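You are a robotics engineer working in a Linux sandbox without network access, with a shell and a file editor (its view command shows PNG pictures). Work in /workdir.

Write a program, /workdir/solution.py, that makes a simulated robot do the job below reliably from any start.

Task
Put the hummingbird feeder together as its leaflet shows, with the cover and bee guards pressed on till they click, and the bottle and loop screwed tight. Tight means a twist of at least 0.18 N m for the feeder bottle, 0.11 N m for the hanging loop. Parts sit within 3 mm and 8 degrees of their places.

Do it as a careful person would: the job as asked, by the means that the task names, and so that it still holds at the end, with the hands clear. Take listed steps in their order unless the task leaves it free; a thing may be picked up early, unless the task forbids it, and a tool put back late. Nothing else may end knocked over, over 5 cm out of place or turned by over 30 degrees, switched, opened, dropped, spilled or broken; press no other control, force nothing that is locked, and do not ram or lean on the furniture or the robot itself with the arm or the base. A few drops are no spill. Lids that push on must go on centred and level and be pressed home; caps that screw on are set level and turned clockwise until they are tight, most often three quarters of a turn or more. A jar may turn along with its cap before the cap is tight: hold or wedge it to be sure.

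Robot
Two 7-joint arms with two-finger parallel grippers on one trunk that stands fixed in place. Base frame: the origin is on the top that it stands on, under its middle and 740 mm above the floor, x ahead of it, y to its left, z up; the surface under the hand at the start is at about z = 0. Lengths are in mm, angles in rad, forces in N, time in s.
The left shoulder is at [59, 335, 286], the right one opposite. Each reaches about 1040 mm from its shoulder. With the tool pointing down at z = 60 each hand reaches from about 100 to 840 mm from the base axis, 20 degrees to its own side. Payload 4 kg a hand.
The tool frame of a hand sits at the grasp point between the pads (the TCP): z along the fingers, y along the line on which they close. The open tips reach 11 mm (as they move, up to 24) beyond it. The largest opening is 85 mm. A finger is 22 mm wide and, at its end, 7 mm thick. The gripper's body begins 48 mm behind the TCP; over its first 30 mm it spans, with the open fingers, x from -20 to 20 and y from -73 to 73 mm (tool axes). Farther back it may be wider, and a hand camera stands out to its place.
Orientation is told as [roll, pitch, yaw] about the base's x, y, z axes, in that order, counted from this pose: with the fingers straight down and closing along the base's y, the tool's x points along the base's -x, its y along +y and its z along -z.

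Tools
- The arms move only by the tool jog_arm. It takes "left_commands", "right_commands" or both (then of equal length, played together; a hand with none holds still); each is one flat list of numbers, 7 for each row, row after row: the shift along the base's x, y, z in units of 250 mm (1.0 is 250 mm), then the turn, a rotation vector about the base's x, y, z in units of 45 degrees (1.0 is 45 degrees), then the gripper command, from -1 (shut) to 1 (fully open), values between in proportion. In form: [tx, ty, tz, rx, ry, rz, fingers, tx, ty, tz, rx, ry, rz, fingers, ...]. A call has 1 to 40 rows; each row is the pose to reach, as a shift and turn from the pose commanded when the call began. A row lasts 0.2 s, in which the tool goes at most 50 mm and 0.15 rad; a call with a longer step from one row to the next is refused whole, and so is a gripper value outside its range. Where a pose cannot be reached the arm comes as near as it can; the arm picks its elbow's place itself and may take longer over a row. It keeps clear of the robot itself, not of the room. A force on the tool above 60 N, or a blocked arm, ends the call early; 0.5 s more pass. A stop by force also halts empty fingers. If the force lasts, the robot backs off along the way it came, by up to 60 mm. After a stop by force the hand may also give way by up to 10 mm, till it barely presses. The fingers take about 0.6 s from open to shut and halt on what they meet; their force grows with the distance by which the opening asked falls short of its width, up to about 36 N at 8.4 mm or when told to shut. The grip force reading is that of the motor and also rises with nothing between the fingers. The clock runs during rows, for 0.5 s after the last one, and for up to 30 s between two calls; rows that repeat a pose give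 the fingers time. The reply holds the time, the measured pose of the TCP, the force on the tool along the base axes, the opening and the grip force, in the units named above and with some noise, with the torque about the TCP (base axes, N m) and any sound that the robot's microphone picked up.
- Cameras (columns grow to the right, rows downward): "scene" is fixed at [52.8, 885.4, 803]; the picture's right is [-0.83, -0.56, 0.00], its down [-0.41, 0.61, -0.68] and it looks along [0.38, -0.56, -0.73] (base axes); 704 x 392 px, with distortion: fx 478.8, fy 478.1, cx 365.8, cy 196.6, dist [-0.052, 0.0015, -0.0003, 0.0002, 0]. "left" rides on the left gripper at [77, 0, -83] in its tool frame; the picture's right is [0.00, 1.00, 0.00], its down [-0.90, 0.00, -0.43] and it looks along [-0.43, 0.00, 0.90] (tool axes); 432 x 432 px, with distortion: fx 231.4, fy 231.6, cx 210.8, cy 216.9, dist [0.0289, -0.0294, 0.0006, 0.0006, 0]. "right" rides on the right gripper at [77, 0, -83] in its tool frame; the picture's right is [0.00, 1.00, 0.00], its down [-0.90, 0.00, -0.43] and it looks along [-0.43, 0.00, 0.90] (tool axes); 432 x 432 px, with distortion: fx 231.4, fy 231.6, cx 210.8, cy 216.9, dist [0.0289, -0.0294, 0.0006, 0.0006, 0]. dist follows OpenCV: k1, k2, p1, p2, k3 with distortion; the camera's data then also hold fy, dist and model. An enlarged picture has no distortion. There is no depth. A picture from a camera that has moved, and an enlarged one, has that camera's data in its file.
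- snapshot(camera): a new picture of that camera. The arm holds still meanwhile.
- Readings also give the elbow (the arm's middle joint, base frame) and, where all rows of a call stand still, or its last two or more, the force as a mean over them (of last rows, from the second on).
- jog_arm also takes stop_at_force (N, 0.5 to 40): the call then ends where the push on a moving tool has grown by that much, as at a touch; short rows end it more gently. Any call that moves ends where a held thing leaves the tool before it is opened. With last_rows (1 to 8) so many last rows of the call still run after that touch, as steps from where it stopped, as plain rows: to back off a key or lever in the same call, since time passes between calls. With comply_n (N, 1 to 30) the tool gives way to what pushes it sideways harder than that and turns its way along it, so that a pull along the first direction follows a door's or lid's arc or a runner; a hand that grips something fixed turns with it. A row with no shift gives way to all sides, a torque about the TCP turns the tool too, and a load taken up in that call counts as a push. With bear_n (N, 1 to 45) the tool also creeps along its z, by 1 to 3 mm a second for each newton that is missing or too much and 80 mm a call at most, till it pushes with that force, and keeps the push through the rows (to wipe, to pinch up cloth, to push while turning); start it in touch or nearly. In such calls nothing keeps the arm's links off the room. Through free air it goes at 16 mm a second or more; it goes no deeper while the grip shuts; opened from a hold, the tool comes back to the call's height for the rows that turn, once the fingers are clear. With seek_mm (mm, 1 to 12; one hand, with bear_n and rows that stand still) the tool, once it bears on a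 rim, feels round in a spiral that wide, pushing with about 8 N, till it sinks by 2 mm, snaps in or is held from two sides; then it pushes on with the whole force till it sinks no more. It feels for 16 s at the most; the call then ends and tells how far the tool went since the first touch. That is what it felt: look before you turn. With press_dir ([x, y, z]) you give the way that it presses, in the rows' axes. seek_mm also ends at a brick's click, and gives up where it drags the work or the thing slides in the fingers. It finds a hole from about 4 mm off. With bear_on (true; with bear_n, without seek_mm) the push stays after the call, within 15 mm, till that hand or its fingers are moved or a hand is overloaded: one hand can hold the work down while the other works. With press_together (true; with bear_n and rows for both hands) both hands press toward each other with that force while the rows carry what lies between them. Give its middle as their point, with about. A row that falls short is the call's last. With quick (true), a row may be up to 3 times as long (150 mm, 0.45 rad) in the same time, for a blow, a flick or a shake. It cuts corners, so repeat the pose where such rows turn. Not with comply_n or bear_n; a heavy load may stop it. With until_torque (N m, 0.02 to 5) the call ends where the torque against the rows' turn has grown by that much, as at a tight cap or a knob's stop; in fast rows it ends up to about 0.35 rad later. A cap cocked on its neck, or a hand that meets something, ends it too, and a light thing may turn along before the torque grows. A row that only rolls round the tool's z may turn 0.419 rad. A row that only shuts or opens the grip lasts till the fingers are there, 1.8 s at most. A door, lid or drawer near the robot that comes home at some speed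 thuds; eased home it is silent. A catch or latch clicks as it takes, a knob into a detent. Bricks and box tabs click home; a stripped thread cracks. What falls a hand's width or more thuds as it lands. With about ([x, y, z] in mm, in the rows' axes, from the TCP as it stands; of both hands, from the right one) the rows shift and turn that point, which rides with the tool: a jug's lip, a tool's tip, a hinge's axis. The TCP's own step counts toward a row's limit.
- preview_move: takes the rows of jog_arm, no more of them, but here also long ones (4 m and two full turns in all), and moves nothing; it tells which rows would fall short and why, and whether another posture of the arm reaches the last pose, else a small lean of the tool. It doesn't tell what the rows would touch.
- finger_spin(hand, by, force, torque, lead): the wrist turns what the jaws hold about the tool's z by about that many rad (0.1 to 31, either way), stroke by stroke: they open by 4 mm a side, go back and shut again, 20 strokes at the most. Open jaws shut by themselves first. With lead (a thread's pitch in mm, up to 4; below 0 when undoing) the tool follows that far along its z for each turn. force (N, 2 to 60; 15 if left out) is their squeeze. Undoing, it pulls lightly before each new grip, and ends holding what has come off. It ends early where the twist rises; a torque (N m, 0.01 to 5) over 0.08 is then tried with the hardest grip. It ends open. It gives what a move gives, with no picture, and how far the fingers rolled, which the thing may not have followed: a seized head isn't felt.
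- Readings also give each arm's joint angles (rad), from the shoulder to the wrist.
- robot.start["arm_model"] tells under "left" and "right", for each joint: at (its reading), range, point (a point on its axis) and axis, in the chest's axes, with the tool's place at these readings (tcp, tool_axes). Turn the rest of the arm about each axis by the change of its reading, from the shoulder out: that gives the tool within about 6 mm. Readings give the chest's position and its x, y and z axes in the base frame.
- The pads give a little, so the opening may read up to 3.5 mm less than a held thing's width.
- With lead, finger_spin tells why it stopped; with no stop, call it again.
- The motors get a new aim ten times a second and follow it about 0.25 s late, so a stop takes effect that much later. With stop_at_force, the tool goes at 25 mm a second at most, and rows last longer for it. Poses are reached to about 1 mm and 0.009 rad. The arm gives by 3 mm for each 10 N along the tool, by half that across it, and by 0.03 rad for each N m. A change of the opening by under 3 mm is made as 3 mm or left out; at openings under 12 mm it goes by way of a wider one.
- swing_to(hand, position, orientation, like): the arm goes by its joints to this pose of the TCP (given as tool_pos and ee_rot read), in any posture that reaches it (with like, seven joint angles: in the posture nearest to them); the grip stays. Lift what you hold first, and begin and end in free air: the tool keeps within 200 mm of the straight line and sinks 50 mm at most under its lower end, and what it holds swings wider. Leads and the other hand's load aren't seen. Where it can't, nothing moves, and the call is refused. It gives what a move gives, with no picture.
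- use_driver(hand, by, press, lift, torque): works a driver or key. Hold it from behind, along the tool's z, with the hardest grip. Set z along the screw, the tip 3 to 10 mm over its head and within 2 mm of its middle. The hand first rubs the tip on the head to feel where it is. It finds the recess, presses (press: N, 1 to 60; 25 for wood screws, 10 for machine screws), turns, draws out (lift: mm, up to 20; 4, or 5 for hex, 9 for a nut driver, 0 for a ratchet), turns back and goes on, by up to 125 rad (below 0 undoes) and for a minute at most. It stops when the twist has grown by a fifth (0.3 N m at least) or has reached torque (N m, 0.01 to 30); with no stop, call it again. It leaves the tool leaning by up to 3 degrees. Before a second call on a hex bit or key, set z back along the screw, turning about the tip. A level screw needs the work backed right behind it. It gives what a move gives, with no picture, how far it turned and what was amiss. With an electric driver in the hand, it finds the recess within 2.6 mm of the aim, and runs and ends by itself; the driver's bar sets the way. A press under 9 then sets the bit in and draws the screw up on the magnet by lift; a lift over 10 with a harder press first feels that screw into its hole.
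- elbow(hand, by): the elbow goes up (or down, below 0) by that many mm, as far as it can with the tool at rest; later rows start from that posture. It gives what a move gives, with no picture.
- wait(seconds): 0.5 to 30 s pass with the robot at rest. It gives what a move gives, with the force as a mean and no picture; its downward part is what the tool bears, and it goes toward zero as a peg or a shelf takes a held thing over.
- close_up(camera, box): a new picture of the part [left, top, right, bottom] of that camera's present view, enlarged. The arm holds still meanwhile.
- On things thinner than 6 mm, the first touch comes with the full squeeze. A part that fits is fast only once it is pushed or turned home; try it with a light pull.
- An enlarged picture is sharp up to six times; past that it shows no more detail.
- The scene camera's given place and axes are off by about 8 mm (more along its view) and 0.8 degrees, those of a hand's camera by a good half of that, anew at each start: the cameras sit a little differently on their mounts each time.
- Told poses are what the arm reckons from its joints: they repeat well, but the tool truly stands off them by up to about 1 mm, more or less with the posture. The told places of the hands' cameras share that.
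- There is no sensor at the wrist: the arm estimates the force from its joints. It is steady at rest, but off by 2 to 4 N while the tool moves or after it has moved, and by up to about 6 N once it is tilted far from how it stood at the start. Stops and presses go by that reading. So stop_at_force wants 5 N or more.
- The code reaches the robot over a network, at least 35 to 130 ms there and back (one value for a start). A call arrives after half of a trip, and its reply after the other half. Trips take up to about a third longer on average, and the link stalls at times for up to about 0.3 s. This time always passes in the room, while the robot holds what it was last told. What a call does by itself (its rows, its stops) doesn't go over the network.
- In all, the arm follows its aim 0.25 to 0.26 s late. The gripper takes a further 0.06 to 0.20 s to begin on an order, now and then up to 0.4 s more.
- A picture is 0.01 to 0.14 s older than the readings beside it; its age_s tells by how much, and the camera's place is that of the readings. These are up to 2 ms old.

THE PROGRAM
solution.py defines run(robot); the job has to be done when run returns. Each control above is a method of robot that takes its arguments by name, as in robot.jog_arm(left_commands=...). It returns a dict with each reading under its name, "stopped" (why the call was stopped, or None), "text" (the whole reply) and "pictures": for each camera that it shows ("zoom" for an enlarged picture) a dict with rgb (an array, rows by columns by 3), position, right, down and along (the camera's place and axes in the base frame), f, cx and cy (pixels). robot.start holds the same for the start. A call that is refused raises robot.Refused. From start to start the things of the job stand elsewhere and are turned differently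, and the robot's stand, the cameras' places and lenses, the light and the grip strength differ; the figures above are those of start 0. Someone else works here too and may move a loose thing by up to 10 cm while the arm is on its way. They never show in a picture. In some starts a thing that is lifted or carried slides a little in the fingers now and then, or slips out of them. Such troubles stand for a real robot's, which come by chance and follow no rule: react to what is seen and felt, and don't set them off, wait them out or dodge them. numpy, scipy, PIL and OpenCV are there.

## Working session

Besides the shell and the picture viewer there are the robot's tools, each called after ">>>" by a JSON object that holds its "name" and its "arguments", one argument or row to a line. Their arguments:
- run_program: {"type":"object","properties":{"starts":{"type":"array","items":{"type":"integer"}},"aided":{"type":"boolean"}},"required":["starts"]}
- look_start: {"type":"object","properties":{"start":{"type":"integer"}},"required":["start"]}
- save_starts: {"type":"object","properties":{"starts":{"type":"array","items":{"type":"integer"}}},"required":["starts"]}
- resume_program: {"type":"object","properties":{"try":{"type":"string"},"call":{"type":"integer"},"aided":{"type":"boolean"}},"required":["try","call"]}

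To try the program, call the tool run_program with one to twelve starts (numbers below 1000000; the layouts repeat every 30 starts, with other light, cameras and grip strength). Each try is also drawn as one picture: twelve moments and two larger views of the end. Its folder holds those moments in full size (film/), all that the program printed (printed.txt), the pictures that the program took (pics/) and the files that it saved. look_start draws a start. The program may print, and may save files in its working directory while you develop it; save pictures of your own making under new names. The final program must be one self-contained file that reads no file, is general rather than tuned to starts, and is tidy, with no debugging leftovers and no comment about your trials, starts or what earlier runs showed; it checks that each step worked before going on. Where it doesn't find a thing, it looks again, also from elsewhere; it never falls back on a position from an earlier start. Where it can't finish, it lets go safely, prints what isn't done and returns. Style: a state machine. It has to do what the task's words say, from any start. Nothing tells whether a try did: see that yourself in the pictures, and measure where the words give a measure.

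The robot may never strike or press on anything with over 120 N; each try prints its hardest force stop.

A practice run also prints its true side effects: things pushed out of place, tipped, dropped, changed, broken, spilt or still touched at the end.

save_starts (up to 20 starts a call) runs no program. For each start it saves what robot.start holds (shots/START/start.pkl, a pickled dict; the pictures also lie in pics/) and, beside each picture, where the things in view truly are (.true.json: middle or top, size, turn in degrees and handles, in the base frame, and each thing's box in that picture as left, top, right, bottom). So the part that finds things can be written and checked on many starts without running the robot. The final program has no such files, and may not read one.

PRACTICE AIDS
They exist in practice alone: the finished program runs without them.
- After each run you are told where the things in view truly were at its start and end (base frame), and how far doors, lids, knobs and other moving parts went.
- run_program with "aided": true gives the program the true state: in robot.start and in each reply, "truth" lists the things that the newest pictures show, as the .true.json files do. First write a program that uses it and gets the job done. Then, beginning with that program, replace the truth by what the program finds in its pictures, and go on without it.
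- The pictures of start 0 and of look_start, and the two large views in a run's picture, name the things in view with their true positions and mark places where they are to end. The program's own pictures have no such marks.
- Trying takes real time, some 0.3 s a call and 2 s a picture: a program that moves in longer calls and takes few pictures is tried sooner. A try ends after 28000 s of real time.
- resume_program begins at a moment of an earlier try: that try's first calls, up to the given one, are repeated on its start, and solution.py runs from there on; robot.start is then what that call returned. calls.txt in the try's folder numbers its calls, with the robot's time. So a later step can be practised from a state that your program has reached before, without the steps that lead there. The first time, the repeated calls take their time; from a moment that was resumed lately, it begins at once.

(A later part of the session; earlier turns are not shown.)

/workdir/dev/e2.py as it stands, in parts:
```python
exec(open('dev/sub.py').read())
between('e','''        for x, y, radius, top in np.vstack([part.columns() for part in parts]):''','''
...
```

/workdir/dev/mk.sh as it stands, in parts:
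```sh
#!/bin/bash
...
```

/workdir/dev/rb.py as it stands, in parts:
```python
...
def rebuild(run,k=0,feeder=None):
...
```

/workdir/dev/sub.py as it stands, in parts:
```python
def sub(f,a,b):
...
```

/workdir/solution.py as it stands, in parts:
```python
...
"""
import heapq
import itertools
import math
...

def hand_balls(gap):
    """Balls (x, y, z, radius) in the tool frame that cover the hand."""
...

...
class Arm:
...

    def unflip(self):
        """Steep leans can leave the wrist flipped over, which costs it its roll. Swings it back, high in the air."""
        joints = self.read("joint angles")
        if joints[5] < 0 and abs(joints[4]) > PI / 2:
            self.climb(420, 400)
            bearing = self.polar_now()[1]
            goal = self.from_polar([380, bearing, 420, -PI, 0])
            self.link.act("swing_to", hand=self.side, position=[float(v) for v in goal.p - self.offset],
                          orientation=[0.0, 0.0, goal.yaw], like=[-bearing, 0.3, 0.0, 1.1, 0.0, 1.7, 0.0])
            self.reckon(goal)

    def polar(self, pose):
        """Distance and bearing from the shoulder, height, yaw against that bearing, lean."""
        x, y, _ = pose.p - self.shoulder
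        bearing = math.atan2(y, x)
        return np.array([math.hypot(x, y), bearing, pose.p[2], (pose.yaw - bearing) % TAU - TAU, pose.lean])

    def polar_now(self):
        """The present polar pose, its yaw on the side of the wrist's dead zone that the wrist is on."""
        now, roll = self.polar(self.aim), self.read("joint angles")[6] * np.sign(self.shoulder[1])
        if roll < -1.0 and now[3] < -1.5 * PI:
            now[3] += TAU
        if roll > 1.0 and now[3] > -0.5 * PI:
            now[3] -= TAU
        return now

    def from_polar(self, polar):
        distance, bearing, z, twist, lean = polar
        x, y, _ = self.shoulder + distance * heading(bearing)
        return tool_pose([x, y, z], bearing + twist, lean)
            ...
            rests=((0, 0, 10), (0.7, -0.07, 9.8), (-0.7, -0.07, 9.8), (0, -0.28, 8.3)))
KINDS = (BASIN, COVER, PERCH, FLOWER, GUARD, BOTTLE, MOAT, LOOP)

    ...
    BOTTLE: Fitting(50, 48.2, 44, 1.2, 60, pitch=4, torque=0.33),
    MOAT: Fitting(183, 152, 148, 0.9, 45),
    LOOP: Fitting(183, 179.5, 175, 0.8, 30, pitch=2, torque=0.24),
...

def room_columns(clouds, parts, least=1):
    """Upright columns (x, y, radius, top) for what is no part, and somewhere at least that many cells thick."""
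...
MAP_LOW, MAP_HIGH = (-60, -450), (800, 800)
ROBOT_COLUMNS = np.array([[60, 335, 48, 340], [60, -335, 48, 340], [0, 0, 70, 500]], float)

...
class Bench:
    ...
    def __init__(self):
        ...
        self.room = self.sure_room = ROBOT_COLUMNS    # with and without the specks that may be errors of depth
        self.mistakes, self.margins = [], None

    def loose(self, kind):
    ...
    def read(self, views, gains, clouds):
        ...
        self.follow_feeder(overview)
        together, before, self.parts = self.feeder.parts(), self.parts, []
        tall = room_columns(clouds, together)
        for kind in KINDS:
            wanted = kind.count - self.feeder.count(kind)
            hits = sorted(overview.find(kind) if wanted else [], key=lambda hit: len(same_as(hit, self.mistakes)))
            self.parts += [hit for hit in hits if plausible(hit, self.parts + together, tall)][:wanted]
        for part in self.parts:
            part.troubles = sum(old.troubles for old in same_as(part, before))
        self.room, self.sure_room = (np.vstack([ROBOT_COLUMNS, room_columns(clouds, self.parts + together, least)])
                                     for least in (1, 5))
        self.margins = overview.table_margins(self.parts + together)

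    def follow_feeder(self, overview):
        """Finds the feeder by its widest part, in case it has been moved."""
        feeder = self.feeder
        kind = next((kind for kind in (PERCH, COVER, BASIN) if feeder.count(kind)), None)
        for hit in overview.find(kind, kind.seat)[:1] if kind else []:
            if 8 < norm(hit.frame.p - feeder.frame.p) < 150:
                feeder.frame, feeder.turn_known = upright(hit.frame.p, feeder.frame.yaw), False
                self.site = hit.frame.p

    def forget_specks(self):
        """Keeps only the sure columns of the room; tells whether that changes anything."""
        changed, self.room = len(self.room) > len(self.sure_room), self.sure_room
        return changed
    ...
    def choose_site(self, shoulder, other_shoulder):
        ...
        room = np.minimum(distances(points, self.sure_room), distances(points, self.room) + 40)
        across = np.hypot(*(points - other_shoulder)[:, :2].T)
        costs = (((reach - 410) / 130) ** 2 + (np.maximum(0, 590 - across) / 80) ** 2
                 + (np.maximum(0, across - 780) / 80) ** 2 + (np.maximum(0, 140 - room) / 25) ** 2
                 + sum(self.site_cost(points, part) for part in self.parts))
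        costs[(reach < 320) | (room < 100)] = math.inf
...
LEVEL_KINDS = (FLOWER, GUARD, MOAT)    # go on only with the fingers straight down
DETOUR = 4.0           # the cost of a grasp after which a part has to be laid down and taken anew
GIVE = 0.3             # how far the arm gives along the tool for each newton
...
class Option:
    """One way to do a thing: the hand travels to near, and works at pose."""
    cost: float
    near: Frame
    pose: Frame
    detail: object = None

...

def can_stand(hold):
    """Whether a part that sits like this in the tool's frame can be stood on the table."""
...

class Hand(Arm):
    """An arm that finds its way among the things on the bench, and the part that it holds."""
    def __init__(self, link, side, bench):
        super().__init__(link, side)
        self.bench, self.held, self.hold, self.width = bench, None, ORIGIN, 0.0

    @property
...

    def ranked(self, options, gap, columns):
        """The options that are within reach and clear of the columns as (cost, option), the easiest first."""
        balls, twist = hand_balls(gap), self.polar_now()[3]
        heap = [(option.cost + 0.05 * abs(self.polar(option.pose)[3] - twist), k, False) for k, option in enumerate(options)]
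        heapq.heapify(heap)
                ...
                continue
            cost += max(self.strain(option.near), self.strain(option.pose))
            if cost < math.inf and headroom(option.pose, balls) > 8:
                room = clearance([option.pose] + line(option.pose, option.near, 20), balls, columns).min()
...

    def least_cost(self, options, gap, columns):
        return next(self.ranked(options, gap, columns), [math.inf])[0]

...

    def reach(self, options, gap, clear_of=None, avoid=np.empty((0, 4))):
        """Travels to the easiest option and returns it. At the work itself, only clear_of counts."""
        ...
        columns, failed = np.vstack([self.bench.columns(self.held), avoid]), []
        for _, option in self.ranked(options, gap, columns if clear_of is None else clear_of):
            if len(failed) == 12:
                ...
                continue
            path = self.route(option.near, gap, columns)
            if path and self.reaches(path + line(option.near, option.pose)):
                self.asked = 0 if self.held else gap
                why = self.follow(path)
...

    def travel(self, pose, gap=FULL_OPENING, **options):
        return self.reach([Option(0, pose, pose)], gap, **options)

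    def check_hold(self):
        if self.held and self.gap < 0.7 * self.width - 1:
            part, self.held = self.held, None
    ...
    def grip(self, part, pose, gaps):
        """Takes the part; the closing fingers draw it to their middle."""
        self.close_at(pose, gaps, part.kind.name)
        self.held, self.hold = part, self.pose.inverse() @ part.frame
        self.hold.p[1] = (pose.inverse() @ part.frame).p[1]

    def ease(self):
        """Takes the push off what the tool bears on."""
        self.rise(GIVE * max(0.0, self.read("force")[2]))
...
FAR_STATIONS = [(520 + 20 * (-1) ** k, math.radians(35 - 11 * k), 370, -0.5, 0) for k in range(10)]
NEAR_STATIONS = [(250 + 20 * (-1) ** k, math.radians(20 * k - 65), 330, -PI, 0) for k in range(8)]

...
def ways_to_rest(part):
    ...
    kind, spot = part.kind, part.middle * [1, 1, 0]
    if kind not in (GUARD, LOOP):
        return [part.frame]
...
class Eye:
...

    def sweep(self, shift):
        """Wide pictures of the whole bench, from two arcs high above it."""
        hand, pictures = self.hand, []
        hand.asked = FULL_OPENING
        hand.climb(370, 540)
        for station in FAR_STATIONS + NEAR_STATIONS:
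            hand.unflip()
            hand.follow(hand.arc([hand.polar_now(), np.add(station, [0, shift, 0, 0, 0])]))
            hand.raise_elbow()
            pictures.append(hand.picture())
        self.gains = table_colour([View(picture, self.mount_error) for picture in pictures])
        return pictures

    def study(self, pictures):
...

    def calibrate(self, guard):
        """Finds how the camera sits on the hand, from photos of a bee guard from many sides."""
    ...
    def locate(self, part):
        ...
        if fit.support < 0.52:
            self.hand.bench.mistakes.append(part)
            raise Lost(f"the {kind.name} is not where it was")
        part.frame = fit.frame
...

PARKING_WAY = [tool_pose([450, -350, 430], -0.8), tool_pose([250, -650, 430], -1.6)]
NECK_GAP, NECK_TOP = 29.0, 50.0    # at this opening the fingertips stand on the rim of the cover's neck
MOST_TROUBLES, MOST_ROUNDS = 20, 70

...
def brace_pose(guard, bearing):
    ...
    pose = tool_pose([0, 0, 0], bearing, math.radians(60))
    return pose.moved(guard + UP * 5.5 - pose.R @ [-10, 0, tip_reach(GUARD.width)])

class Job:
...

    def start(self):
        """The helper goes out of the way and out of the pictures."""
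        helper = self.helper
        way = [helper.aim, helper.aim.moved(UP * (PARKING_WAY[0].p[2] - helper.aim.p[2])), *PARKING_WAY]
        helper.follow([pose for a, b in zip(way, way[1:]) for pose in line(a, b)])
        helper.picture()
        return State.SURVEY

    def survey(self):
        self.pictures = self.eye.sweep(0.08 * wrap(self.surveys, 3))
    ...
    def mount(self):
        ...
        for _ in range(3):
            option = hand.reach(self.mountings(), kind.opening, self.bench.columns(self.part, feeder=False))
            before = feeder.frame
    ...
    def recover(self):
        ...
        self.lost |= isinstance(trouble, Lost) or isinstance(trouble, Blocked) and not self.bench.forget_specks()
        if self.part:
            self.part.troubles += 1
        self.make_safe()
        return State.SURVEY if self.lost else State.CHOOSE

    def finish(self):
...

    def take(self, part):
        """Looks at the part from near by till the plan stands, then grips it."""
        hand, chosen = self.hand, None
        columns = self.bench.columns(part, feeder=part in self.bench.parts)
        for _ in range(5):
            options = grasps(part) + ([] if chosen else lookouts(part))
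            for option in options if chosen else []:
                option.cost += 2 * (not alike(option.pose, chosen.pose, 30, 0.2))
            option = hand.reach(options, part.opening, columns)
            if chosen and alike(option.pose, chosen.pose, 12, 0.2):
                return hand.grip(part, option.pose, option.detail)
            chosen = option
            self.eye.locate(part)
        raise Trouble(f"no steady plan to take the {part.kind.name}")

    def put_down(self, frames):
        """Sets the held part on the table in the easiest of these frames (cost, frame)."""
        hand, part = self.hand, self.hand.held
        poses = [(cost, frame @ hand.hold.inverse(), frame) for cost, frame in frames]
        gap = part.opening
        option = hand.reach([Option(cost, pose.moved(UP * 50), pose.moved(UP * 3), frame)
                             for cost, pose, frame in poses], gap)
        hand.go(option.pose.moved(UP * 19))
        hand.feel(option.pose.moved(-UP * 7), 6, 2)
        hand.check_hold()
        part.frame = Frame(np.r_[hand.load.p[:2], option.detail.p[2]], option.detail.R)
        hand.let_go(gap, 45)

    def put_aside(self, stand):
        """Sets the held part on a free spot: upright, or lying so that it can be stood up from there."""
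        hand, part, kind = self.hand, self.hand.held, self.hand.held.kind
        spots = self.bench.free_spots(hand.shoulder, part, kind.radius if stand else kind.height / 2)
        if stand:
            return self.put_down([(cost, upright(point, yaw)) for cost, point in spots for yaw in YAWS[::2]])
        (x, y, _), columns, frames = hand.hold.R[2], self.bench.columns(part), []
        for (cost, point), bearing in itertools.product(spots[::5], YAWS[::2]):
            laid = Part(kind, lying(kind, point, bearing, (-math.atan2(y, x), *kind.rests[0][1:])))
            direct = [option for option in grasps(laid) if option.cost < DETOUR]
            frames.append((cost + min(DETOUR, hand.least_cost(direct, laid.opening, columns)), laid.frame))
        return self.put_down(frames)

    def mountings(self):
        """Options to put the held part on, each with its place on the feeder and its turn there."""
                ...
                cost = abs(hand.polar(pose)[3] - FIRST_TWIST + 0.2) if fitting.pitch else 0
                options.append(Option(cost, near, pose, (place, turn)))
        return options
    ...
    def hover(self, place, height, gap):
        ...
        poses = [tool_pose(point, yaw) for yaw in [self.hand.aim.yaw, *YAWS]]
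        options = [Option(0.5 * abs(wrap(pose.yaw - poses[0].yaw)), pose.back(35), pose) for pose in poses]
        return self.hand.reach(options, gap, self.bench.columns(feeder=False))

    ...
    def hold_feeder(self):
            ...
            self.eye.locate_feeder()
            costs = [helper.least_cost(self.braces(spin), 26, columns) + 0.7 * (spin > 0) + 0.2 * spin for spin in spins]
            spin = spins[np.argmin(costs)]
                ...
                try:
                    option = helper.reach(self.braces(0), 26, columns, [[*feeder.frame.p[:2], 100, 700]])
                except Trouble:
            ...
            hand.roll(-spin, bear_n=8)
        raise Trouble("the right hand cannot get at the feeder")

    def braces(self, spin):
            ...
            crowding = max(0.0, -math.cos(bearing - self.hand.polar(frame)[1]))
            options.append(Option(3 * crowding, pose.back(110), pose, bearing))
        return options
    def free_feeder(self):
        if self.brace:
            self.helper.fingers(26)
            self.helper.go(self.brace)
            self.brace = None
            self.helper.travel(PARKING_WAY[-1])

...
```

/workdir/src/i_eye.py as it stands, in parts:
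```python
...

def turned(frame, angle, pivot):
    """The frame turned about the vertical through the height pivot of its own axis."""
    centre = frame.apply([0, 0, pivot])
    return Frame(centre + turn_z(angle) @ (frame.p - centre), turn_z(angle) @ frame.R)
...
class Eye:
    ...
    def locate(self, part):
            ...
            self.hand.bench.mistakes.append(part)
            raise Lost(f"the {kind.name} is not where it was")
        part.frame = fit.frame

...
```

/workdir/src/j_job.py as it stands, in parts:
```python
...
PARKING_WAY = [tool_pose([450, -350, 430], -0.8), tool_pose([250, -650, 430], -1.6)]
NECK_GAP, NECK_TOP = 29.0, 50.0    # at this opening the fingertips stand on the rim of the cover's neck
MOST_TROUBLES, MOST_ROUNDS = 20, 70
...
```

View /workdir/dev/a.png

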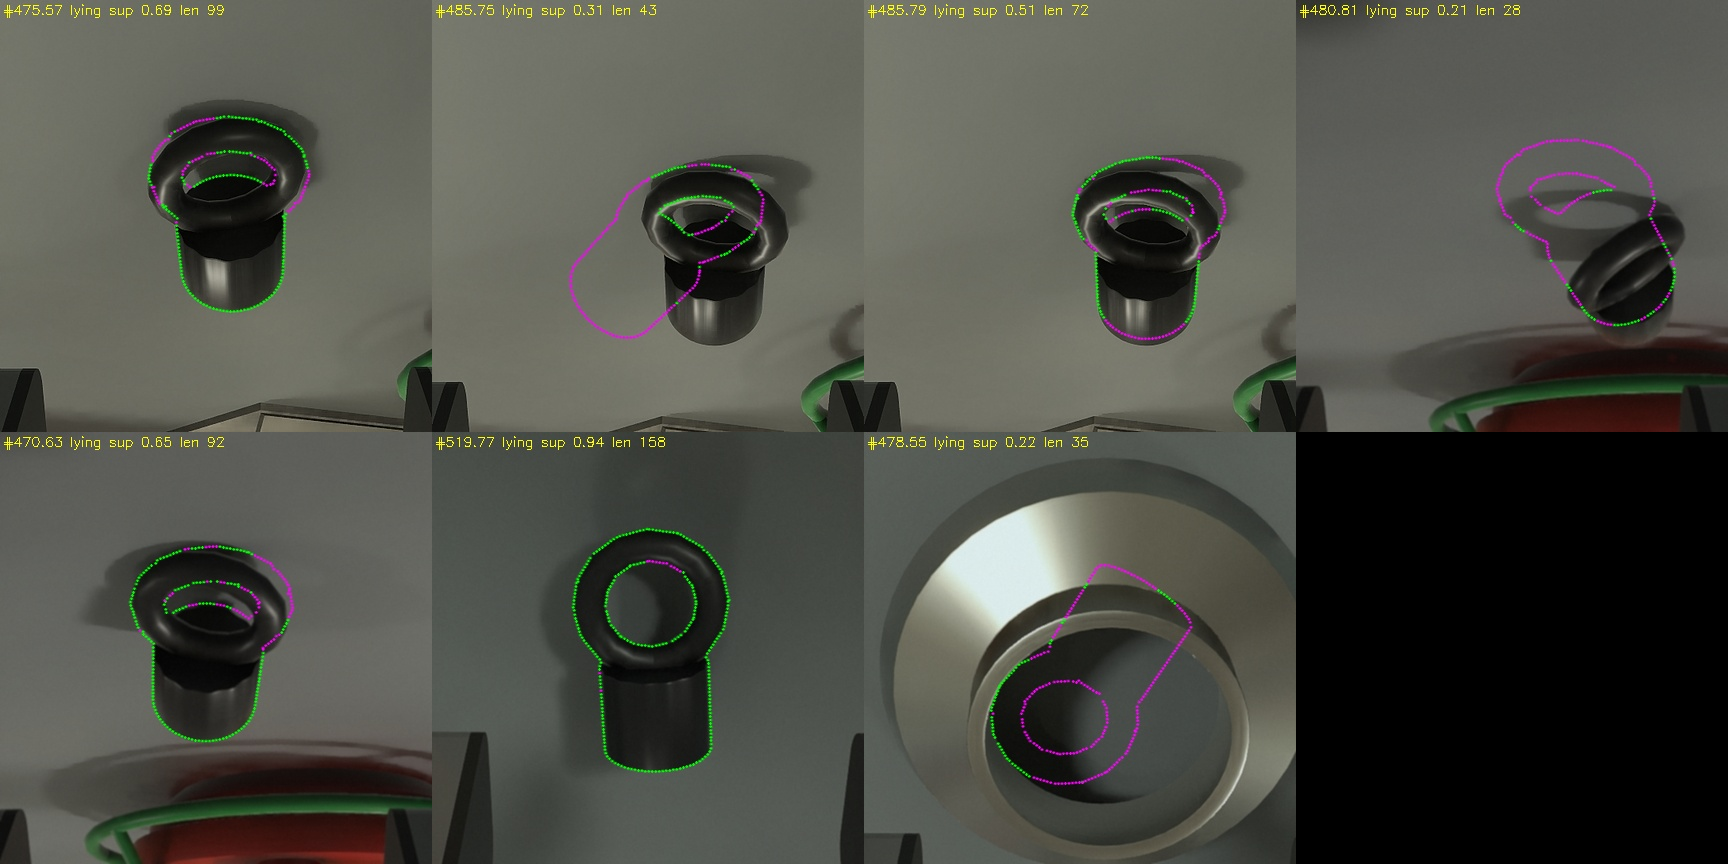

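```bash
cd /workdir; cp -r src dev/src_038; cat dev/sub.py; cat > dev/e1.py <<'EOF'
exec(open('dev/sub.py').read())
# ---- options carry their opening
sub('a','import heapq\n','import functools\nimport heapq\n')
sub('b','def hand_balls(gap):','@functools.lru_cache\ndef hand_balls(gap):')
sub('h','''    """One way to do a thing: the hand travels to near, and works at pose."""
    cost: float
    near: Frame
    pose: Frame
''','''    """One way to do a thing: the hand travels to near, and works at pose with the fingers at most that far open."""
    cost: float
    near: Frame
    pose: Frame
    opening: float
''')
between('h','def can_stand(hold):','class Hand(Arm):','''def centring(lean, depth):
    """How far past a point the tips' corner goes, for the pads to be centred on it that much higher up."""
    sin, cos = abs(math.sin(lean)), math.cos(lean)
    return min(PAD * cos, depth * (cos / (sin + 1e-9) - sin / cos) / 2)


def can_stand(hold):
    """Whether a part that sits like this in the tool's frame can be stood on the table."""
    standing = hold.inverse()
    return standing.R[2, 2] < 0.01 and headroom(standing, hand_balls(FULL_OPENING)) > 10


def standing_grasps(part):
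    kind, frame = part.kind, part.frame
    first = {COVER: PI / 4, PERCH: 0.0, LOOP: PI / 2}.get(kind)
    yaws = YAWS if first is None else frame.yaw + first + np.arange(0, TAU - 0.1, kind.period)
    for yaw, lean in itertools.product(yaws, LEANS[-2:] if part.upside_down else LEANS):
        sin, (low, high) = abs(math.sin(lean)), kind.wall
        tips_z = max(1.7, low - 10 * sin) if kind in LEVEL_KINDS else low
        cost = 2 * sin + 2 * (lean != 0 and kind not in (BASIN, COVER, PERCH))
        for aside in (-53.5, 53.5) if kind is BASIN else (0,):
            point = part.middle + UP * (tips_z - kind.height / 2) + aside * heading(yaw + PI / 2)
            yield cost, grip_pose(point, kind.width, yaw, lean, centring(lean, high - tips_z)), part.opening, kind.gaps


def lying_grasps(part):
    """Grasps that lean toward the part's top let it be stood up; the others serve to lay it elsewhere."""
    kind = part.kind
    for side, lean in itertools.product((1, -1), np.radians(np.arange(-40, 60, 7.5) + 2.5)):
        yaw, sin, cos = part.bearing + (side < 0) * PI, abs(math.sin(lean)), math.cos(lean)
        if kind is BOTTLE:
            gaps, best = kind.gaps, 0.55
            pose = tool_pose(part.frame.apply([0, 0, 74]), yaw, side * lean)
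        elif kind is LOOP:    # by its ring, which may turn on edge as the fingers shut
            gaps, best = (4, 31.5), 0.8
            point = part.frame.apply([0, 0, 27.9]) * [1, 1, 0] + 2 * UP
            pose = grip_pose(point, 28, yaw, side * lean, 8 * (cos - sin) / (cos + sin))
        else:
            gaps, best = kind.gaps, 0.8
            point = part.frame.apply([0, 0, 4.5]) * [1, 1, 0] + 1.7 * UP
            pose = grip_pose(point, kind.width, yaw, side * lean, 2 * PAD * cos - 7)
        if can_stand(pose.inverse() @ part.frame):
            yield 2 * abs(lean - best), pose, part.opening, gaps
        elif kind is BOTTLE:
            yield DETOUR + abs(lean), pose, part.opening, gaps


def shifting_grasps(part):
    """Grasps that serve to lay a small lying part elsewhere: best across its foot, at need from any side."""
    kind = part.kind
    for turn, lean in itertools.product(YAWS, LEANS):
        askew = abs(math.sin(turn))
        along, width = (6.5, kind.width) if askew < 0.3 else (kind.height / 2, max(kind.height, 19))
        point = part.frame.apply([0, 0, along]) * [1, 1, 0] + 1.7 * UP
        pose = grip_pose(point, width, part.bearing + turn, lean, centring(lean, 7))
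        yield DETOUR + abs(lean) + 2 * askew + 3 * abs(math.sin(2 * turn)), pose, width + 13, (4, width + 5)


def grasps(part):
    """Options to take a part, each with the openings that then show a good hold."""
    if part.stands or part.upside_down:
        ways = standing_grasps(part)
    else:
        ways = [*lying_grasps(part), *(shifting_grasps(part) if part.kind in SMALL_KINDS else [])]
    back = 50 + max(part.kind.radius, 0 if part.stands else part.kind.height / 2 - 10)
    return [Option(cost, pose.back(back), pose, opening, gaps) for cost, pose, opening, gaps in ways]


def lookouts(part):
    """Options to look down at a part."""
    point = part.middle + UP * (part.kind.height / 2 + 75)
    poses = [tool_pose(point, yaw, lean) for yaw in YAWS[::3] for lean in LEANS[:7]]
    return [Option(4 * DETOUR + 2 * abs(pose.lean), pose, pose, 60) for pose in poses]


''')
sub('h','''DETOUR = 4.0 ''','''SMALL_KINDS = (GUARD, LOOP)            # may come to rest in many ways
DETOUR = 4.0 ''')
sub('h','''        self.bench, self.held, self.hold, self.width = bench, None, ORIGIN, 0.0
''','''        self.bench, self.held, self.hold = bench, None, ORIGIN
        self.width = self.least_gap = 0.0    # the opening at which the part was taken, and that at which it is gone
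''')
sub('h','''    def ranked(self, options, gap, columns):''','''    def ranked(self, options, columns):''')
sub('h','''        balls, twist = hand_balls(gap), self.polar_now()[3]
''','''        twist = self.polar_now()[3]
''')
sub('h','''            cost += max(self.strain(option.near), self.strain(option.pose))
''','''            cost, balls = cost + max(self.strain(option.near), self.strain(option.pose)), hand_balls(option.opening)
''')
sub('h','''    def least_cost(self, options, gap, columns):
        return next(self.ranked(options, gap, columns), [math.inf])[0]''','''    def least_cost(self, options, columns):
        return next(self.ranked(options, columns), [math.inf])[0]''')
sub('h','def reach(self, options, gap, clear_of','def reach(self, options, clear_of')
sub('h','self.ranked(options, gap, columns if','self.ranked(options, columns if')
sub('h','self.route(option.near, gap, columns)','self.route(option.near, option.opening, columns)')
sub('h','self.asked = 0 if self.held else gap','self.asked = 0 if self.held else option.opening')
sub('h','''    def travel(self, pose, gap=FULL_OPENING, **options):
        return self.reach([Option(0, pose, pose)], gap, **options)''','''    def travel(self, pose):
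        return self.reach([Option(0, pose, pose, FULL_OPENING)])''')
sub('h','self.gap < 0.7 * self.width - 1:','self.gap < self.least_gap:')
sub('h','''        self.close_at(pose, gaps, part.kind.name)
        self.held, self.hold = part, self.pose.inverse() @ part.frame
''','''        self.close_at(pose, gaps, part.kind.name)
        if part.kind is LOOP and self.width < 12:
            part.frame = lying(LOOP, part.middle, part.bearing, RING_ON_EDGE)
        self.held, self.hold = part, self.pose.inverse() @ part.frame
        self.least_gap = min(0.7 * self.width - 1, gaps[0])
''')
sub('d','''KINDS = (BASIN,''','''RING_ON_EDGE = (PI / 2, 0.14, 13)    # how the loop lies when the fingers have its ring by the faces
KINDS = (BASIN,''')
sub('d','MOAT: Fitting(183, 152,','MOAT: Fitting(183, 158,')
sub('i','if kind not in (GUARD, LOOP):','if kind not in SMALL_KINDS:')

sub('j','hand.reach(self.mountings(), kind.opening, self','hand.reach(self.mountings(), self')
sub('j','Option(cost, near, pose, (place, turn))','Option(cost, near, pose, kind.opening, (place, turn))')
between('j','    def take(self, part):','    def mountings(self):','''    def take(self, part):
        """Looks at the part from near by till the plan stands, then grips it."""
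        hand, chosen = self.hand, None
        columns = self.bench.columns(part, feeder=part in self.bench.parts)
        for _ in range(5):
            from_above = part.kind in SMALL_KINDS and not part.stands    # its grasps give too flat a view
            options = grasps(part) if chosen else lookouts(part) + ([] if from_above else grasps(part))
            for option in options if chosen and not from_above else []:
                option.cost += 2 * (not alike(option.pose, chosen.pose, 30, 0.2))
            option = hand.reach(options, columns)
            if chosen and (from_above or alike(option.pose, chosen.pose, 12, 0.2)):
                return hand.grip(part, option.pose, option.detail)
            chosen = option
            self.eye.locate(part)
        raise Trouble(f"no steady plan to take the {part.kind.name}")

    def put_down(self, frames):
        """Sets the held part on the table in the easiest of these frames (cost, frame)."""
        hand, part = self.hand, self.hand.held
        poses = [(cost, frame @ hand.hold.inverse(), frame) for cost, frame in frames]
        opening = max(part.opening, hand.width + 12)
        option = hand.reach([Option(cost, pose.moved(UP * 50), pose.moved(UP * 3), opening, frame)
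                             for cost, pose, frame in poses])
        hand.go(option.pose.moved(UP * 19))
        hand.feel(option.pose.moved(-UP * 7), 6, 2)
        hand.check_hold()
        part.frame = Frame(np.r_[hand.load.p[:2], option.detail.p[2]], option.detail.R)
        hand.let_go(opening, 45)

    def put_aside(self, stand):
        """Sets the held part on a free spot: upright, or lying so that it can be stood up from there."""
        hand, part, kind = self.hand, self.hand.held, self.hand.held.kind
        spots = self.bench.free_spots(hand.shoulder, part, kind.radius if stand else kind.height / 2)
        if stand:
            return self.put_down([(cost, upright(point, yaw)) for cost, point in spots for yaw in YAWS[::2]])
        (x, y, _), columns, frames = hand.hold.R[2], self.bench.columns(part), []
        rest = lying(kind, part.middle, 0, (-math.atan2(y, x), *kind.rests[0][1:])) if part.upside_down else part.frame
        for (cost, point), turn in itertools.product(spots[::5], YAWS[::2]):
            laid = Part(kind, turned(rest, turn, kind.height / 2).moved(point - part.middle * [1, 1, 0]))
            direct = [Option(cost, pose.back(60), pose, opening) for cost, pose, opening, _ in lying_grasps(laid) if cost < DETOUR]
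            frames.append((cost + min(DETOUR, hand.least_cost(direct, columns)), laid.frame))
        return self.put_down(frames)

''')
sub('j','''pose.back(35), pose) for pose in poses]
        return self.hand.reach(options, gap, self''','''pose.back(35), pose, gap) for pose in poses]
        return self.hand.reach(options, self''')
sub('j','helper.least_cost(self.braces(spin), 26, columns)','helper.least_cost(self.braces(spin), columns)')
sub('j','helper.reach(self.braces(0), 26, columns,','helper.reach(self.braces(0), columns,')
sub('j','pose.back(110), pose, bearing)','pose.back(110), pose, BRACE_OPENING, bearing)')
sub('j','self.helper.fingers(26)','self.helper.fingers(BRACE_OPENING)')
sub('j','raise Trouble("the right hand cannot get','raise Blocked("the right hand cannot get')
sub('j','MOST_TROUBLES, MOST_ROUNDS =','BRACE_OPENING = 26.0\nMOST_TROUBLES, MOST_ROUNDS =')
sub('j','pose.moved(guard + UP * 5.5 - pose.R','pose.moved(guard + UP * 5.5 - 2.5 * heading(bearing) - pose.R')

# ---- wrist
between('b','    def unflip(self):','    def polar(self, pose):','''    def unflip(self):
        """Steep leans can leave the wrist flipped over, which costs it its roll. Swings it back, high in the air."""
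        joints = self.read("joint angles")
        if joints[5] > 0 or abs(joints[4]) < PI / 2:
            return
        self.climb(420, 400)
        bearing = self.polar_now()[1]
        for distance, twist in itertools.product((380, 440, 330, 500), (-PI, -2.2, -4.1)):
            goal = self.from_polar([distance, bearing, 420, twist, 0])
            try:
                self.link.act("swing_to", hand=self.side, position=[float(v) for v in goal.p - self.offset],
                              orientation=[0.0, 0.0, goal.yaw], like=[-bearing, 0.3, 0.0, 1.1, 0.0, 1.7, -twist - PI])
            except self.link.robot.Refused:
                continue
            self.reckon(goal)
            return

    def tour(self, stations):
        """A wide picture from each of these polar poses."""
        pictures, self.asked = [], FULL_OPENING
        self.climb(stations[0][2], 540)
        for station in stations:
            self.unflip()
            self.follow(self.arc([self.polar_now(), np.array(station)]))
            self.raise_elbow()
            pictures.append(self.picture())
        return pictures

''')

# ---- the helper maps its side
between('i','    def sweep(self, shift):','    def calibrate(self, guard):','''    def sweep(self, shift):
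        """Wide pictures of the whole bench, from two arcs high above it."""
        pictures = self.hand.tour(np.add(FAR_STATIONS + NEAR_STATIONS, [0, shift, 0, 0, 0]))
        self.gains = table_colour([View(picture, self.mount_error) for picture in pictures])
        return pictures

    def study(self, pictures):
        """Hands the bench the views of a sweep, with the points that they show in depth."""
        views = [View(picture, self.mount_error) for picture in pictures]
        clouds = depth_clouds(views[:len(FAR_STATIONS)]) + depth_clouds(views[len(FAR_STATIONS):])
        self.hand.bench.read(views, self.gains, clouds)

''')
sub('e','def room_columns(clouds','''def depth_clouds(views):
    """The points in depth of each view of a row, save the two at its ends."""
    return [stereo_points(view, [before, after]) for before, view, after in zip(views, views[1:], views[2:])]


def room_columns(clouds''')
sub('i','''NEAR_STATIONS =''','''HELPER_STATIONS = [(330 + 20 * (-1) ** k, math.radians(53 - 14 * k), 430, -0.6, 0) for k in range(9)]
NEAR_STATIONS =''')
sub('j','''PARKING_WAY = [tool_pose([450, -350, 430], -0.8), tool_pose([250, -650, 430], -1.6)]
''','')
between('j','    def start(self):','    def survey(self):','''    def start(self):
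        """The helper goes out of the way, and as it goes maps the tall things on its side."""
        views = [View(picture, ORIGIN) for picture in self.helper.tour(HELPER_STATIONS)]
        self.bench.far_side = [points[(points[:, 1] < -100) & (points[:, 2] > 65)] for points in depth_clouds(views)]
        return State.SURVEY

''')
sub('j','self.helper.travel(PARKING_WAY[-1])','self.helper.travel(self.helper.from_polar(HELPER_STATIONS[-1]))')

# ---- the map
sub('g','''        self.mistakes, self.margins = [], None
''','''        self.far_side = []                            # clouds of points from the helper's camera
        self.mistakes, self.margins = [], None
''')
between('g','        together, before, self.parts =','    def follow_feeder(','''        together, before, self.parts = self.feeder.parts(), self.parts, []
        tall = room_columns(clouds, together)

        def doubts(hit):
            return len(same_as(hit, self.mistakes)), not same_as(hit, before), hit.middle[1] < FAR_SIDE

        for kind in KINDS:
            wanted = kind.count - self.feeder.count(kind)
            hits = sorted(overview.find(kind) if wanted else [], key=doubts)
            self.parts += [hit for hit in hits if plausible(hit, self.parts + together, tall)][:wanted]
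        for part in self.parts:
            part.troubles = sum(old.troubles for old in same_as(part, before))
        self.room, self.sure_room = (self.room_from(clouds + self.far_side, least) for least in (1, 5))
        self.margins = overview.table_margins(self.parts + together)

    def room_from(self, clouds, least):
        """The columns of the robot and of the other things. Any within the feeder are errors of depth."""
        together = self.feeder.parts()
        columns = room_columns(clouds, self.parts + together, least)
        if together:
            columns = columns[distances(columns, np.vstack([part.columns() for part in together])) > 0]
        return np.vstack([ROBOT_COLUMNS, columns])

''')
sub('g','''ROBOT_COLUMNS = ''','''FAR_SIDE = -300    # to the right of this the working hand hardly reaches
ROBOT_COLUMNS = ''')
sub('g','''        across = np.hypot''','''        tall = distances(points, self.sure_room[self.sure_room[:, 3] > 90])
        across = np.hypot''')
sub('g','''(np.maximum(0, 140 - room) / 25) ** 2
                 + sum''','''(np.maximum(0, 140 - room) / 25) ** 2
                 + (np.maximum(0, 175 - tall) / 25) ** 2 + sum''')
sub('j','''        if self.part:
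            self.part.troubles += 1
''','''        if self.part:
            self.part.troubles += 1
            if self.lost and not self.hand.held:
                self.bench.mistakes.append(self.part)
''')
sub('i','''            self.hand.bench.mistakes.append(part)
''','')
EOF
python dev/e1.py && dev/mk.sh && python -m pyflakes solution.py 2>/dev/null | head; grep -n "mistakes" src/*
```

```text
def sub(f,a,b):
    f=f if '/' in f else __import__('glob').glob('/workdir/src/%s_*.py'%f)[0]
    s=open(f).read(); assert s.count(a)==1,(f,a,s.count(a)); open(f,'w').write(s.replace(a,b))
def between(f,a,b,new):
    f=f if '/' in f else __import__('glob').glob('/workdir/src/%s_*.py'%f)[0]
    s=open(f).read(); assert s.count(a)==1,(f,a,s.count(a)); i=s.index(a); j=s.index(b,i) if b else len(s); open(f,'w').write(s[:i]+new+s[j:])
src/g_bench.py:48:        self.mistakes, self.margins = [], None
src/g_bench.py:65:            return len(same_as(hit, self.mistakes)), not same_as(hit, before), hit.middle[1] < FAR_SIDE
src/j_job.py:255:                self.bench.mistakes.append(self.part)
```

```bash
cd /workdir; cat > dev/e2.py <<'EOF'
exec(open('dev/sub.py').read())
sub('i','''            raise Lost(f"the {kind.name} is not where it was")
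        part.frame''','''            self.hand.bench.mistakes.append(part)
            raise Lost(f"the {kind.name} is not where it was")
        part.frame''')
sub('j','if self.lost and not self.hand.held:','if self.lost and isinstance(trouble, Blocked) and not self.hand.held:')
sub('i','''HELPER_STATIONS = [(330 + 20 * (-1) ** k, math.radians(53 - 14 * k), 430, -0.6, 0) for k in range(9)]
''','')
sub('i','''

def turned(''','''HELPER_STATIONS = [(480 + 20 * (-1) ** k, math.radians(46 - 11 * k), 400, -0.6, 0) for k in range(8)]


def turned(''')
sub('j','''NECK_GAP, NECK_TOP =''','''PARKING = tool_pose([250, -650, 430], -1.6)
NECK_GAP, NECK_TOP =''')
sub('j','self.helper.travel(self.helper.from_polar(HELPER_STATIONS[-1]))','self.helper.travel(PARKING)')
sub('j','''        return State.SURVEY

    def survey''','''        self.helper.travel(PARKING)
        return State.SURVEY

    def survey''')
EOF
python dev/e2.py; sed -n 1,12p src/i_eye.py; cat > dev/t21.py <<'EOF'
exec(open('/workdir/dev/rb.py').read())
for kind in (GUARD,LOOP,BOTTLE):
    p=Part(kind,lying(kind,(400,200),0.3))
    print(kind.name,[(round(c,2),round(math.degrees(po.lean))) for c,po,o,g in lying_grasps(p)])
# start 8: fallen loop
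def full(f,p,yaw,upto=MOAT):
    f.frame=upright(p,math.radians(yaw))
    for k in KINDS:
        f.places+=[(k,pl) for pl in f.open_places(k)]
        if k is upto: break
D,b,L,H,views,clouds=rebuild('038_start8',4,lambda f:full(f,(531,63,0),0))
print([(p.kind.name,p.middle) for p in b.parts])
part=Part(LOOP,lying(LOOP,(474.5,199.3),math.radians(89),LOOP.rests[1])); b.parts=[part]
for room in (b.room,b.sure_room):
    b.room=room; t=time.time()
    for (c,o),_ in zip(L.ranked(grasps(part),b.columns(part)),range(4)): print('%.1f'%c,o.pose.p,'yaw %.0f lean %.0f'%(math.degrees(o.pose.yaw),math.degrees(o.pose.lean)),o.opening)
    print(time.time()-t)
for s in (2,5,6,7,8,9,10,11,12,13,14,15):
    D,b,L,H,views,clouds=rebuild('038_start%d'%s,0)
    b.choose_site(L.shoulder,H.shoulder)
    old=[l for l in open('runs/038_start%d/log.txt'%s) if 'site' in l][0].strip()
    print(s,b.site,[p.kind.name for p in b.in_the_way(b.loose(BASIN)[0])],'| old',old)
EOF
python dev/t21.py
```

```text
# --------------------------------------------------------------------------- looking

FAR_STATIONS = [(520 + 20 * (-1) ** k, math.radians(35 - 11 * k), 370, -0.5, 0) for k in range(10)]
NEAR_STATIONS = [(250 + 20 * (-1) ** k, math.radians(20 * k - 65), 330, -PI, 0) for k in range(8)]
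HELPER_STATIONS = [(480 + 20 * (-1) ** k, math.radians(46 - 11 * k), 400, -0.6, 0) for k in range(8)]


def turned(frame, angle, pivot):
    """The frame turned about the vertical through the height pivot of its own axis."""
    centre = frame.apply([0, 0, pivot])
bee guard [(np.float64(0.03), 45), (np.float64(0.23), 52), (np.float64(0.49), 60), (np.float64(0.55), -30), (np.float64(0.29), -38), (np.float64(0.03), -45), (np.float64(0.23), -53), (np.float64(0.49), -60)]
hanging loop [(np.float64(0.03), 45), (np.float64(0.23), 52), (np.float64(0.49), 60), (np.float64(0.55), -30), (np.float64(0.29), -38), (np.float64(0.03), -45), (np.float64(0.23), -53), (np.float64(0.49), -60)]
bottle [(np.float64(4.65), -37), (np.float64(4.52), -30), (np.float64(4.39), -23), (np.float64(4.26), -15), (np.float64(4.13), -7), (np.float64(4.0), 0), (np.float64(4.13), 7), (np.float64(4.26), 15), (np.float64(0.31), 23), (np.float64(0.05), 30), (np.float64(0.21), 37), (np.float64(0.47), 45), (np.float64(0.73), 52), (np.float64(0.99), 60), (np.float64(4.65), 38), (np.float64(4.52), 30), (np.float64(4.39), 23), (np.float64(4.26), 15), (np.float64(4.13), 7), (np.float64(4.0), 0), (np.float64(0.84), -7), (np.float64(0.58), -15), (np.float64(0.31), -23), (np.float64(0.05), -30), (np.float64(0.21), -38), (np.float64(0.47), -45), (np.float64(0.73), -53), (np.float64(0.99), -60)]
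[('hanging loop', array([474., 198.,  10.]))]
9.8 [469.2 196.4  26.2] yaw -151 lean 18 55
9.9 [471.1 197.4  25.4] yaw 29 lean -10 55
10.0 [469.2 196.4  26.2] yaw 29 lean -18 55
10.5 [469.9 196.7  26.5] yaw -151 lean 26 55
0.7481625080108643
9.8 [469.2 196.4  26.2] yaw -151 lean 18 55
9.9 [471.1 197.4  25.4] yaw 29 lean -10 55
10.0 [469.2 196.4  26.2] yaw 29 lean -18 55
10.5 [469.9 196.7  26.5] yaw -151 lean 26 55
0.6627297401428223
2 [388. 166.   0.] ['ant moat'] | old site [388. 166.   0.] ['ant moat']
5 [372. 174.   0.] [] | old site [372. 174.   0.] []
6 [364. 166.   0.] ['bee guard'] | old site [532. 102.   0.] []
7 [380. 150.   0.] [] | old site [380. 150.   0.] []
8 [468.  30.   0.] ['hanging loop'] | old site [524.  70.   0.] ['flower']
9 [348. 182.   0.] ['flower', 'flower'] | old site [348. 182.   0.] ['flower', 'flower']
10 [396. 406.   0.] ['ant moat'] | old site [396. 406.   0.] ['ant moat']
11 [484.  -2.   0.] [] | old site [492.   6.   0.] []
12 [452.  30.   0.] [] | old site [452.  30.   0.] []
13 [396. 326.   0.] [] | old site [396. 326.   0.] []
14 [388.  78.   0.] ['flower', 'bee guard'] | old site [388.  78.   0.] ['flower', 'bee guard']
15 [476. -18.   0.] [] | old site [508.  -2.   0.] []
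```

```bash
cd /workdir; cat dev/tail_j.py; grep -n -A6 "slipped out" runs/038_start8/log.txt | cut -c1-160 | head -12; cat dev/tail_chaos.py
```

```text
def test(job):
    h=job.hand
    _print(h.read('joint angles'),h.read('elbow'),h.polar_now())
    h.unflip(); _print(h.link.reply['text'][:300],h.read('joint angles'),h.read('elbow'),h.polar_now())
    for tw in (-0.5,-5.6):
        s=h.polar_now(); h.follow(h.arc([s,np.r_[s[:3],tw,0]])); _print(tw,h.read('joint angles'),h.read('elbow'))
Job.run=test
_run=run
def run(robot):
    D=pickle.load(open('/workdir/runs/034_start4/data.pkl','rb'))
    robot.start['pictures']=D['start']['pictures']; robot.start.setdefault('arm_model',D['start']['arm_model'])
    _run(robot)
924:>> mount: the hanging loop has slipped out of the fingers
925-== RECOVER hanging loop real 1690
926-  #698 t1109 l jog 2  [417.2, 61.5, 228.7] F [-0.3, 0.3, -0.4] g 0.0 J [ 0.3  0.5 -0.6  1.6  0.3  1.2 -1. ]
927-  #699 t1110 l jog 3  [417.2, 61.5, 228.7] F [-0.1, -0.2, -0.6] g 14.0 J [ 0.3  0.5 -0.6  1.6  0.3  1.2 -1. ]
928-  #700 t1112 l jog 3  [416.9, 61.2, 299.2] F [1.3, 0.8, 0.3] g 14.0 J [ 0.2  0.4 -0.6  1.4  0.2  1.4 -1. ]
929-== SURVEY hanging loop real 1693
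930-  #701 t1113 l jog 3  [417.3, 61.5, 370.2] F [0.6, 0.2, -0.1] g 84.8 J [ 0.3  0.4 -0.6  1.3  0.2  1.6 -0.9]
_grasps=grasps
def chaos(job):
    global grasps
    h,b=job.hand,job.bench
    job.start(); job.survey(); job.calibrate(); b.choose_site(h.shoulder,job.helper.shoulder)
    def attempt(name,f):
        LOG('== TEST',name)
        try: f()
        except Trouble as e:
            print(name,'->',e)
            try: job.make_safe()
            except Trouble as e: print('unsafe',e)
    def report(part):
        h.picture(); print(part.kind.name,str(true_of(part.kind,part.middle)))
    def with_lean(part,deg):
        global grasps
        grasps=lambda p:[o for o in _grasps(p) if abs(math.degrees(o.pose.lean)-deg)<1]
        try: job.take(part)
        finally: grasps=_grasps
    def drop(part,sideways):
        h.rise(45); part.frame=h.load; h.held=None
        path=line(h.aim,h.aim.moved(sideways*heading(h.polar(h.aim)[1]+PI/2)),25)+[h.aim.moved(sideways*heading(h.polar(h.aim)[1]+PI/2))]*2
        h.asked=h.gap+12; h.follow(path); h.rise(50); report(part)
    def easy(kind): return sorted(b.loose(kind),key=lambda p:norm(p.middle[:2]-[390,300]))
    for k,part in enumerate(easy(GUARD)):
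        if k<2: attempt('guard drop',lambda:(job.take(part),drop(part,60)))
        else:
            def lay():
                with_lean(part,42); h.rise(40); h.go(tool_pose(h.aim.p,h.aim.yaw,-0.5)); h.go(h.aim.moved(-UP*34)); h.held=None; h.fingers(40); h.rise(70); report(part)
            attempt('guard lay',lay)
    loop=b.loose(LOOP)[0]; bottle=b.loose(BOTTLE)[0]
    attempt('loop drop',lambda:(job.take(loop),drop(loop,20)))
    attempt('bottle stand',lambda:(job.take(bottle),job.put_aside(can_stand(h.hold))))
    LOG('== RESURVEY'); job.survey(); b.choose_site(h.shoulder,job.helper.shoulder)
    for part in b.loose(GUARD)+b.loose(LOOP):
        def redo():
            for _ in range(3):
                job.take(part); was=part.stands; job.put_aside(was or can_stand(h.hold)); print('stood' if was else 'lay',part.stands); report(part)
                if was: break
        attempt('retake '+part.kind.name,redo)
    LOG('== RESURVEY'); job.survey(); b.choose_site(h.shoulder,job.helper.shoulder)
    for part in b.loose(BOTTLE)+b.loose(LOOP): attempt('retake '+part.kind.name,lambda:(job.take(part),drop(part,20)))
Job.run=chaos
```

```bash
cd /workdir; cat > dev/tail_r.py <<'EOF'
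RUN,AT,YAW,UPTO,OWED='038_start8',(531,63,0),-91,MOAT,None
_run=run
def _start(job):
    f=job.feeder; f.frame=upright(AT,math.radians(YAW)); f.turn_known=False
    for k in KINDS:
        f.places+=[(k,pl) for pl in f.open_places(k)]
        if k is UPTO: break
    job.eye.mount_error=Frame(*D['error']); job.calibrated=True; job.bench.site=f.frame.p; job.owed=OWED
    views = [View(picture, ORIGIN) for picture in job.helper.tour(HELPER_STATIONS)]
    job.bench.far_side = [points[(points[:, 1] < -100) & (points[:, 2] > 65)] for points in depth_clouds(views)]
    job.helper.travel(PARKING)
    return State.SURVEY
Job.start=_start
def run(robot):
    global D
    D=pickle.load(open('/workdir/runs/%s/data.pkl'%RUN,'rb'))
    robot.start['pictures']=D['start']['pictures']; robot.start.setdefault('arm_model',D['start']['arm_model'])
    _run(robot)
EOF
dev/mk.sh dev/tail.py dev/tail_r.py
```

```text
(no output)
```

>>> {"name": "resume_program", "arguments": {
  "try": "038_start8",
  "call": 700,
  "aided": true
}}

```text
start 8: the program ran to its end; ended at 1644 s after 306 calls; force stops 0; side effects: none; picture: runs/039_start8/film.png
truly, at the start (base frame, mm): feeder basin middle [252.0, 299.0, 12.0], turned -90.0 degrees; perch ring middle [164.0, 127.0, 12.0], turned -180.0 degrees; feeder flower middle [362.0, 41.0, 5.0], turned 81.0 degrees; feeder flower middle [188.0, 438.0, 5.0], turned 157.0 degrees; feeder flower middle [288.0, 135.0, 5.0], turned 42.0 degrees; feeder flower middle [496.0, 140.0, 5.0], turned 101.0 degrees; ant moat middle [375.0, 428.0, 11.0], turned -104.0 degrees; feeder cover middle [60.0, 451.0, 17.0], turned -88.0 degrees; bee guard middle [148.0, 356.0, 7.0], turned -96.0 degrees; bee guard middle [377.0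, 122.0, 7.0], turned 167.0 degrees; bee guard middle [345.0, 86.0, 7.0], turned -70.0 degrees; bee guard middle [282.0, 14.0, 7.0], turned 73.0 degrees; feeder bottle middle [394.0, 309.0, 28.0], turned -136.0 degrees; hanging loop middle [433.0, -13.0, 10.0], turned -98.0 degrees; sealing ring middle [335.0, -70.0, 5.0], turned -90.0 degrees; medium fountain tier middle [360.0, -170.0, 14.0], turned -90.0 degrees
truly, at the end (base frame, mm): feeder basin middle [536.0, 63.0, 12.0], turned 153.0 degrees; perch ring middle [536.0, 63.0, 26.0], turned 80.0 degrees; feeder flower middle [496.0, 69.0, 33.0], turned -5.0 degrees; feeder flower middle [577.0, 56.0, 33.0], turned -57.0 degrees; feeder flower middle [529.0, 22.0, 33.0], turned 152.0 degrees; feeder flower middle [542.0, 104.0, 33.0], turned 87.0 degrees; ant moat middle [537.0, 63.0, 160.0], turned -168.0 degrees; feeder cover middle [536.0, 63.0, 34.0], turned 81.0 degrees; bee guard middle [530.0, 22.0, 42.0], turned -41.0 degrees; bee guard middle [496.0, 69.0, 42.0], turned 81.0 degrees; bee guard middle [542.0, 103.0, 42.0], turned -64.0 degrees; bee guard middle [577.0, 56.0, 42.0], turned -86.0 degrees; feeder bottle middle [536.0, 63.0, 110.0], turned -162.0 degrees; hanging loop middle [536.0, 63.0, 192.0], turned -88.0 degrees; lid middle [720.0, -20.0, 354.0], turned 170.0 degrees; salad oil bottle middle [720.0, -20.0, 259.0], turned 170.0 degrees
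truly, parts that move: spinner crank turns from 0 (shut) to 360 (open) degrees: 0 at the start, 0 to 0 on the way, 0 at the end
[59 1196s] fetch: the hanging loop is not where it was
[137 1346s] fetch: the hanging loop has slipped out of the fingers
[295 1628s] the hanging loop is tight at 0.27 N m
[306 1644s] the feeder is put together
```

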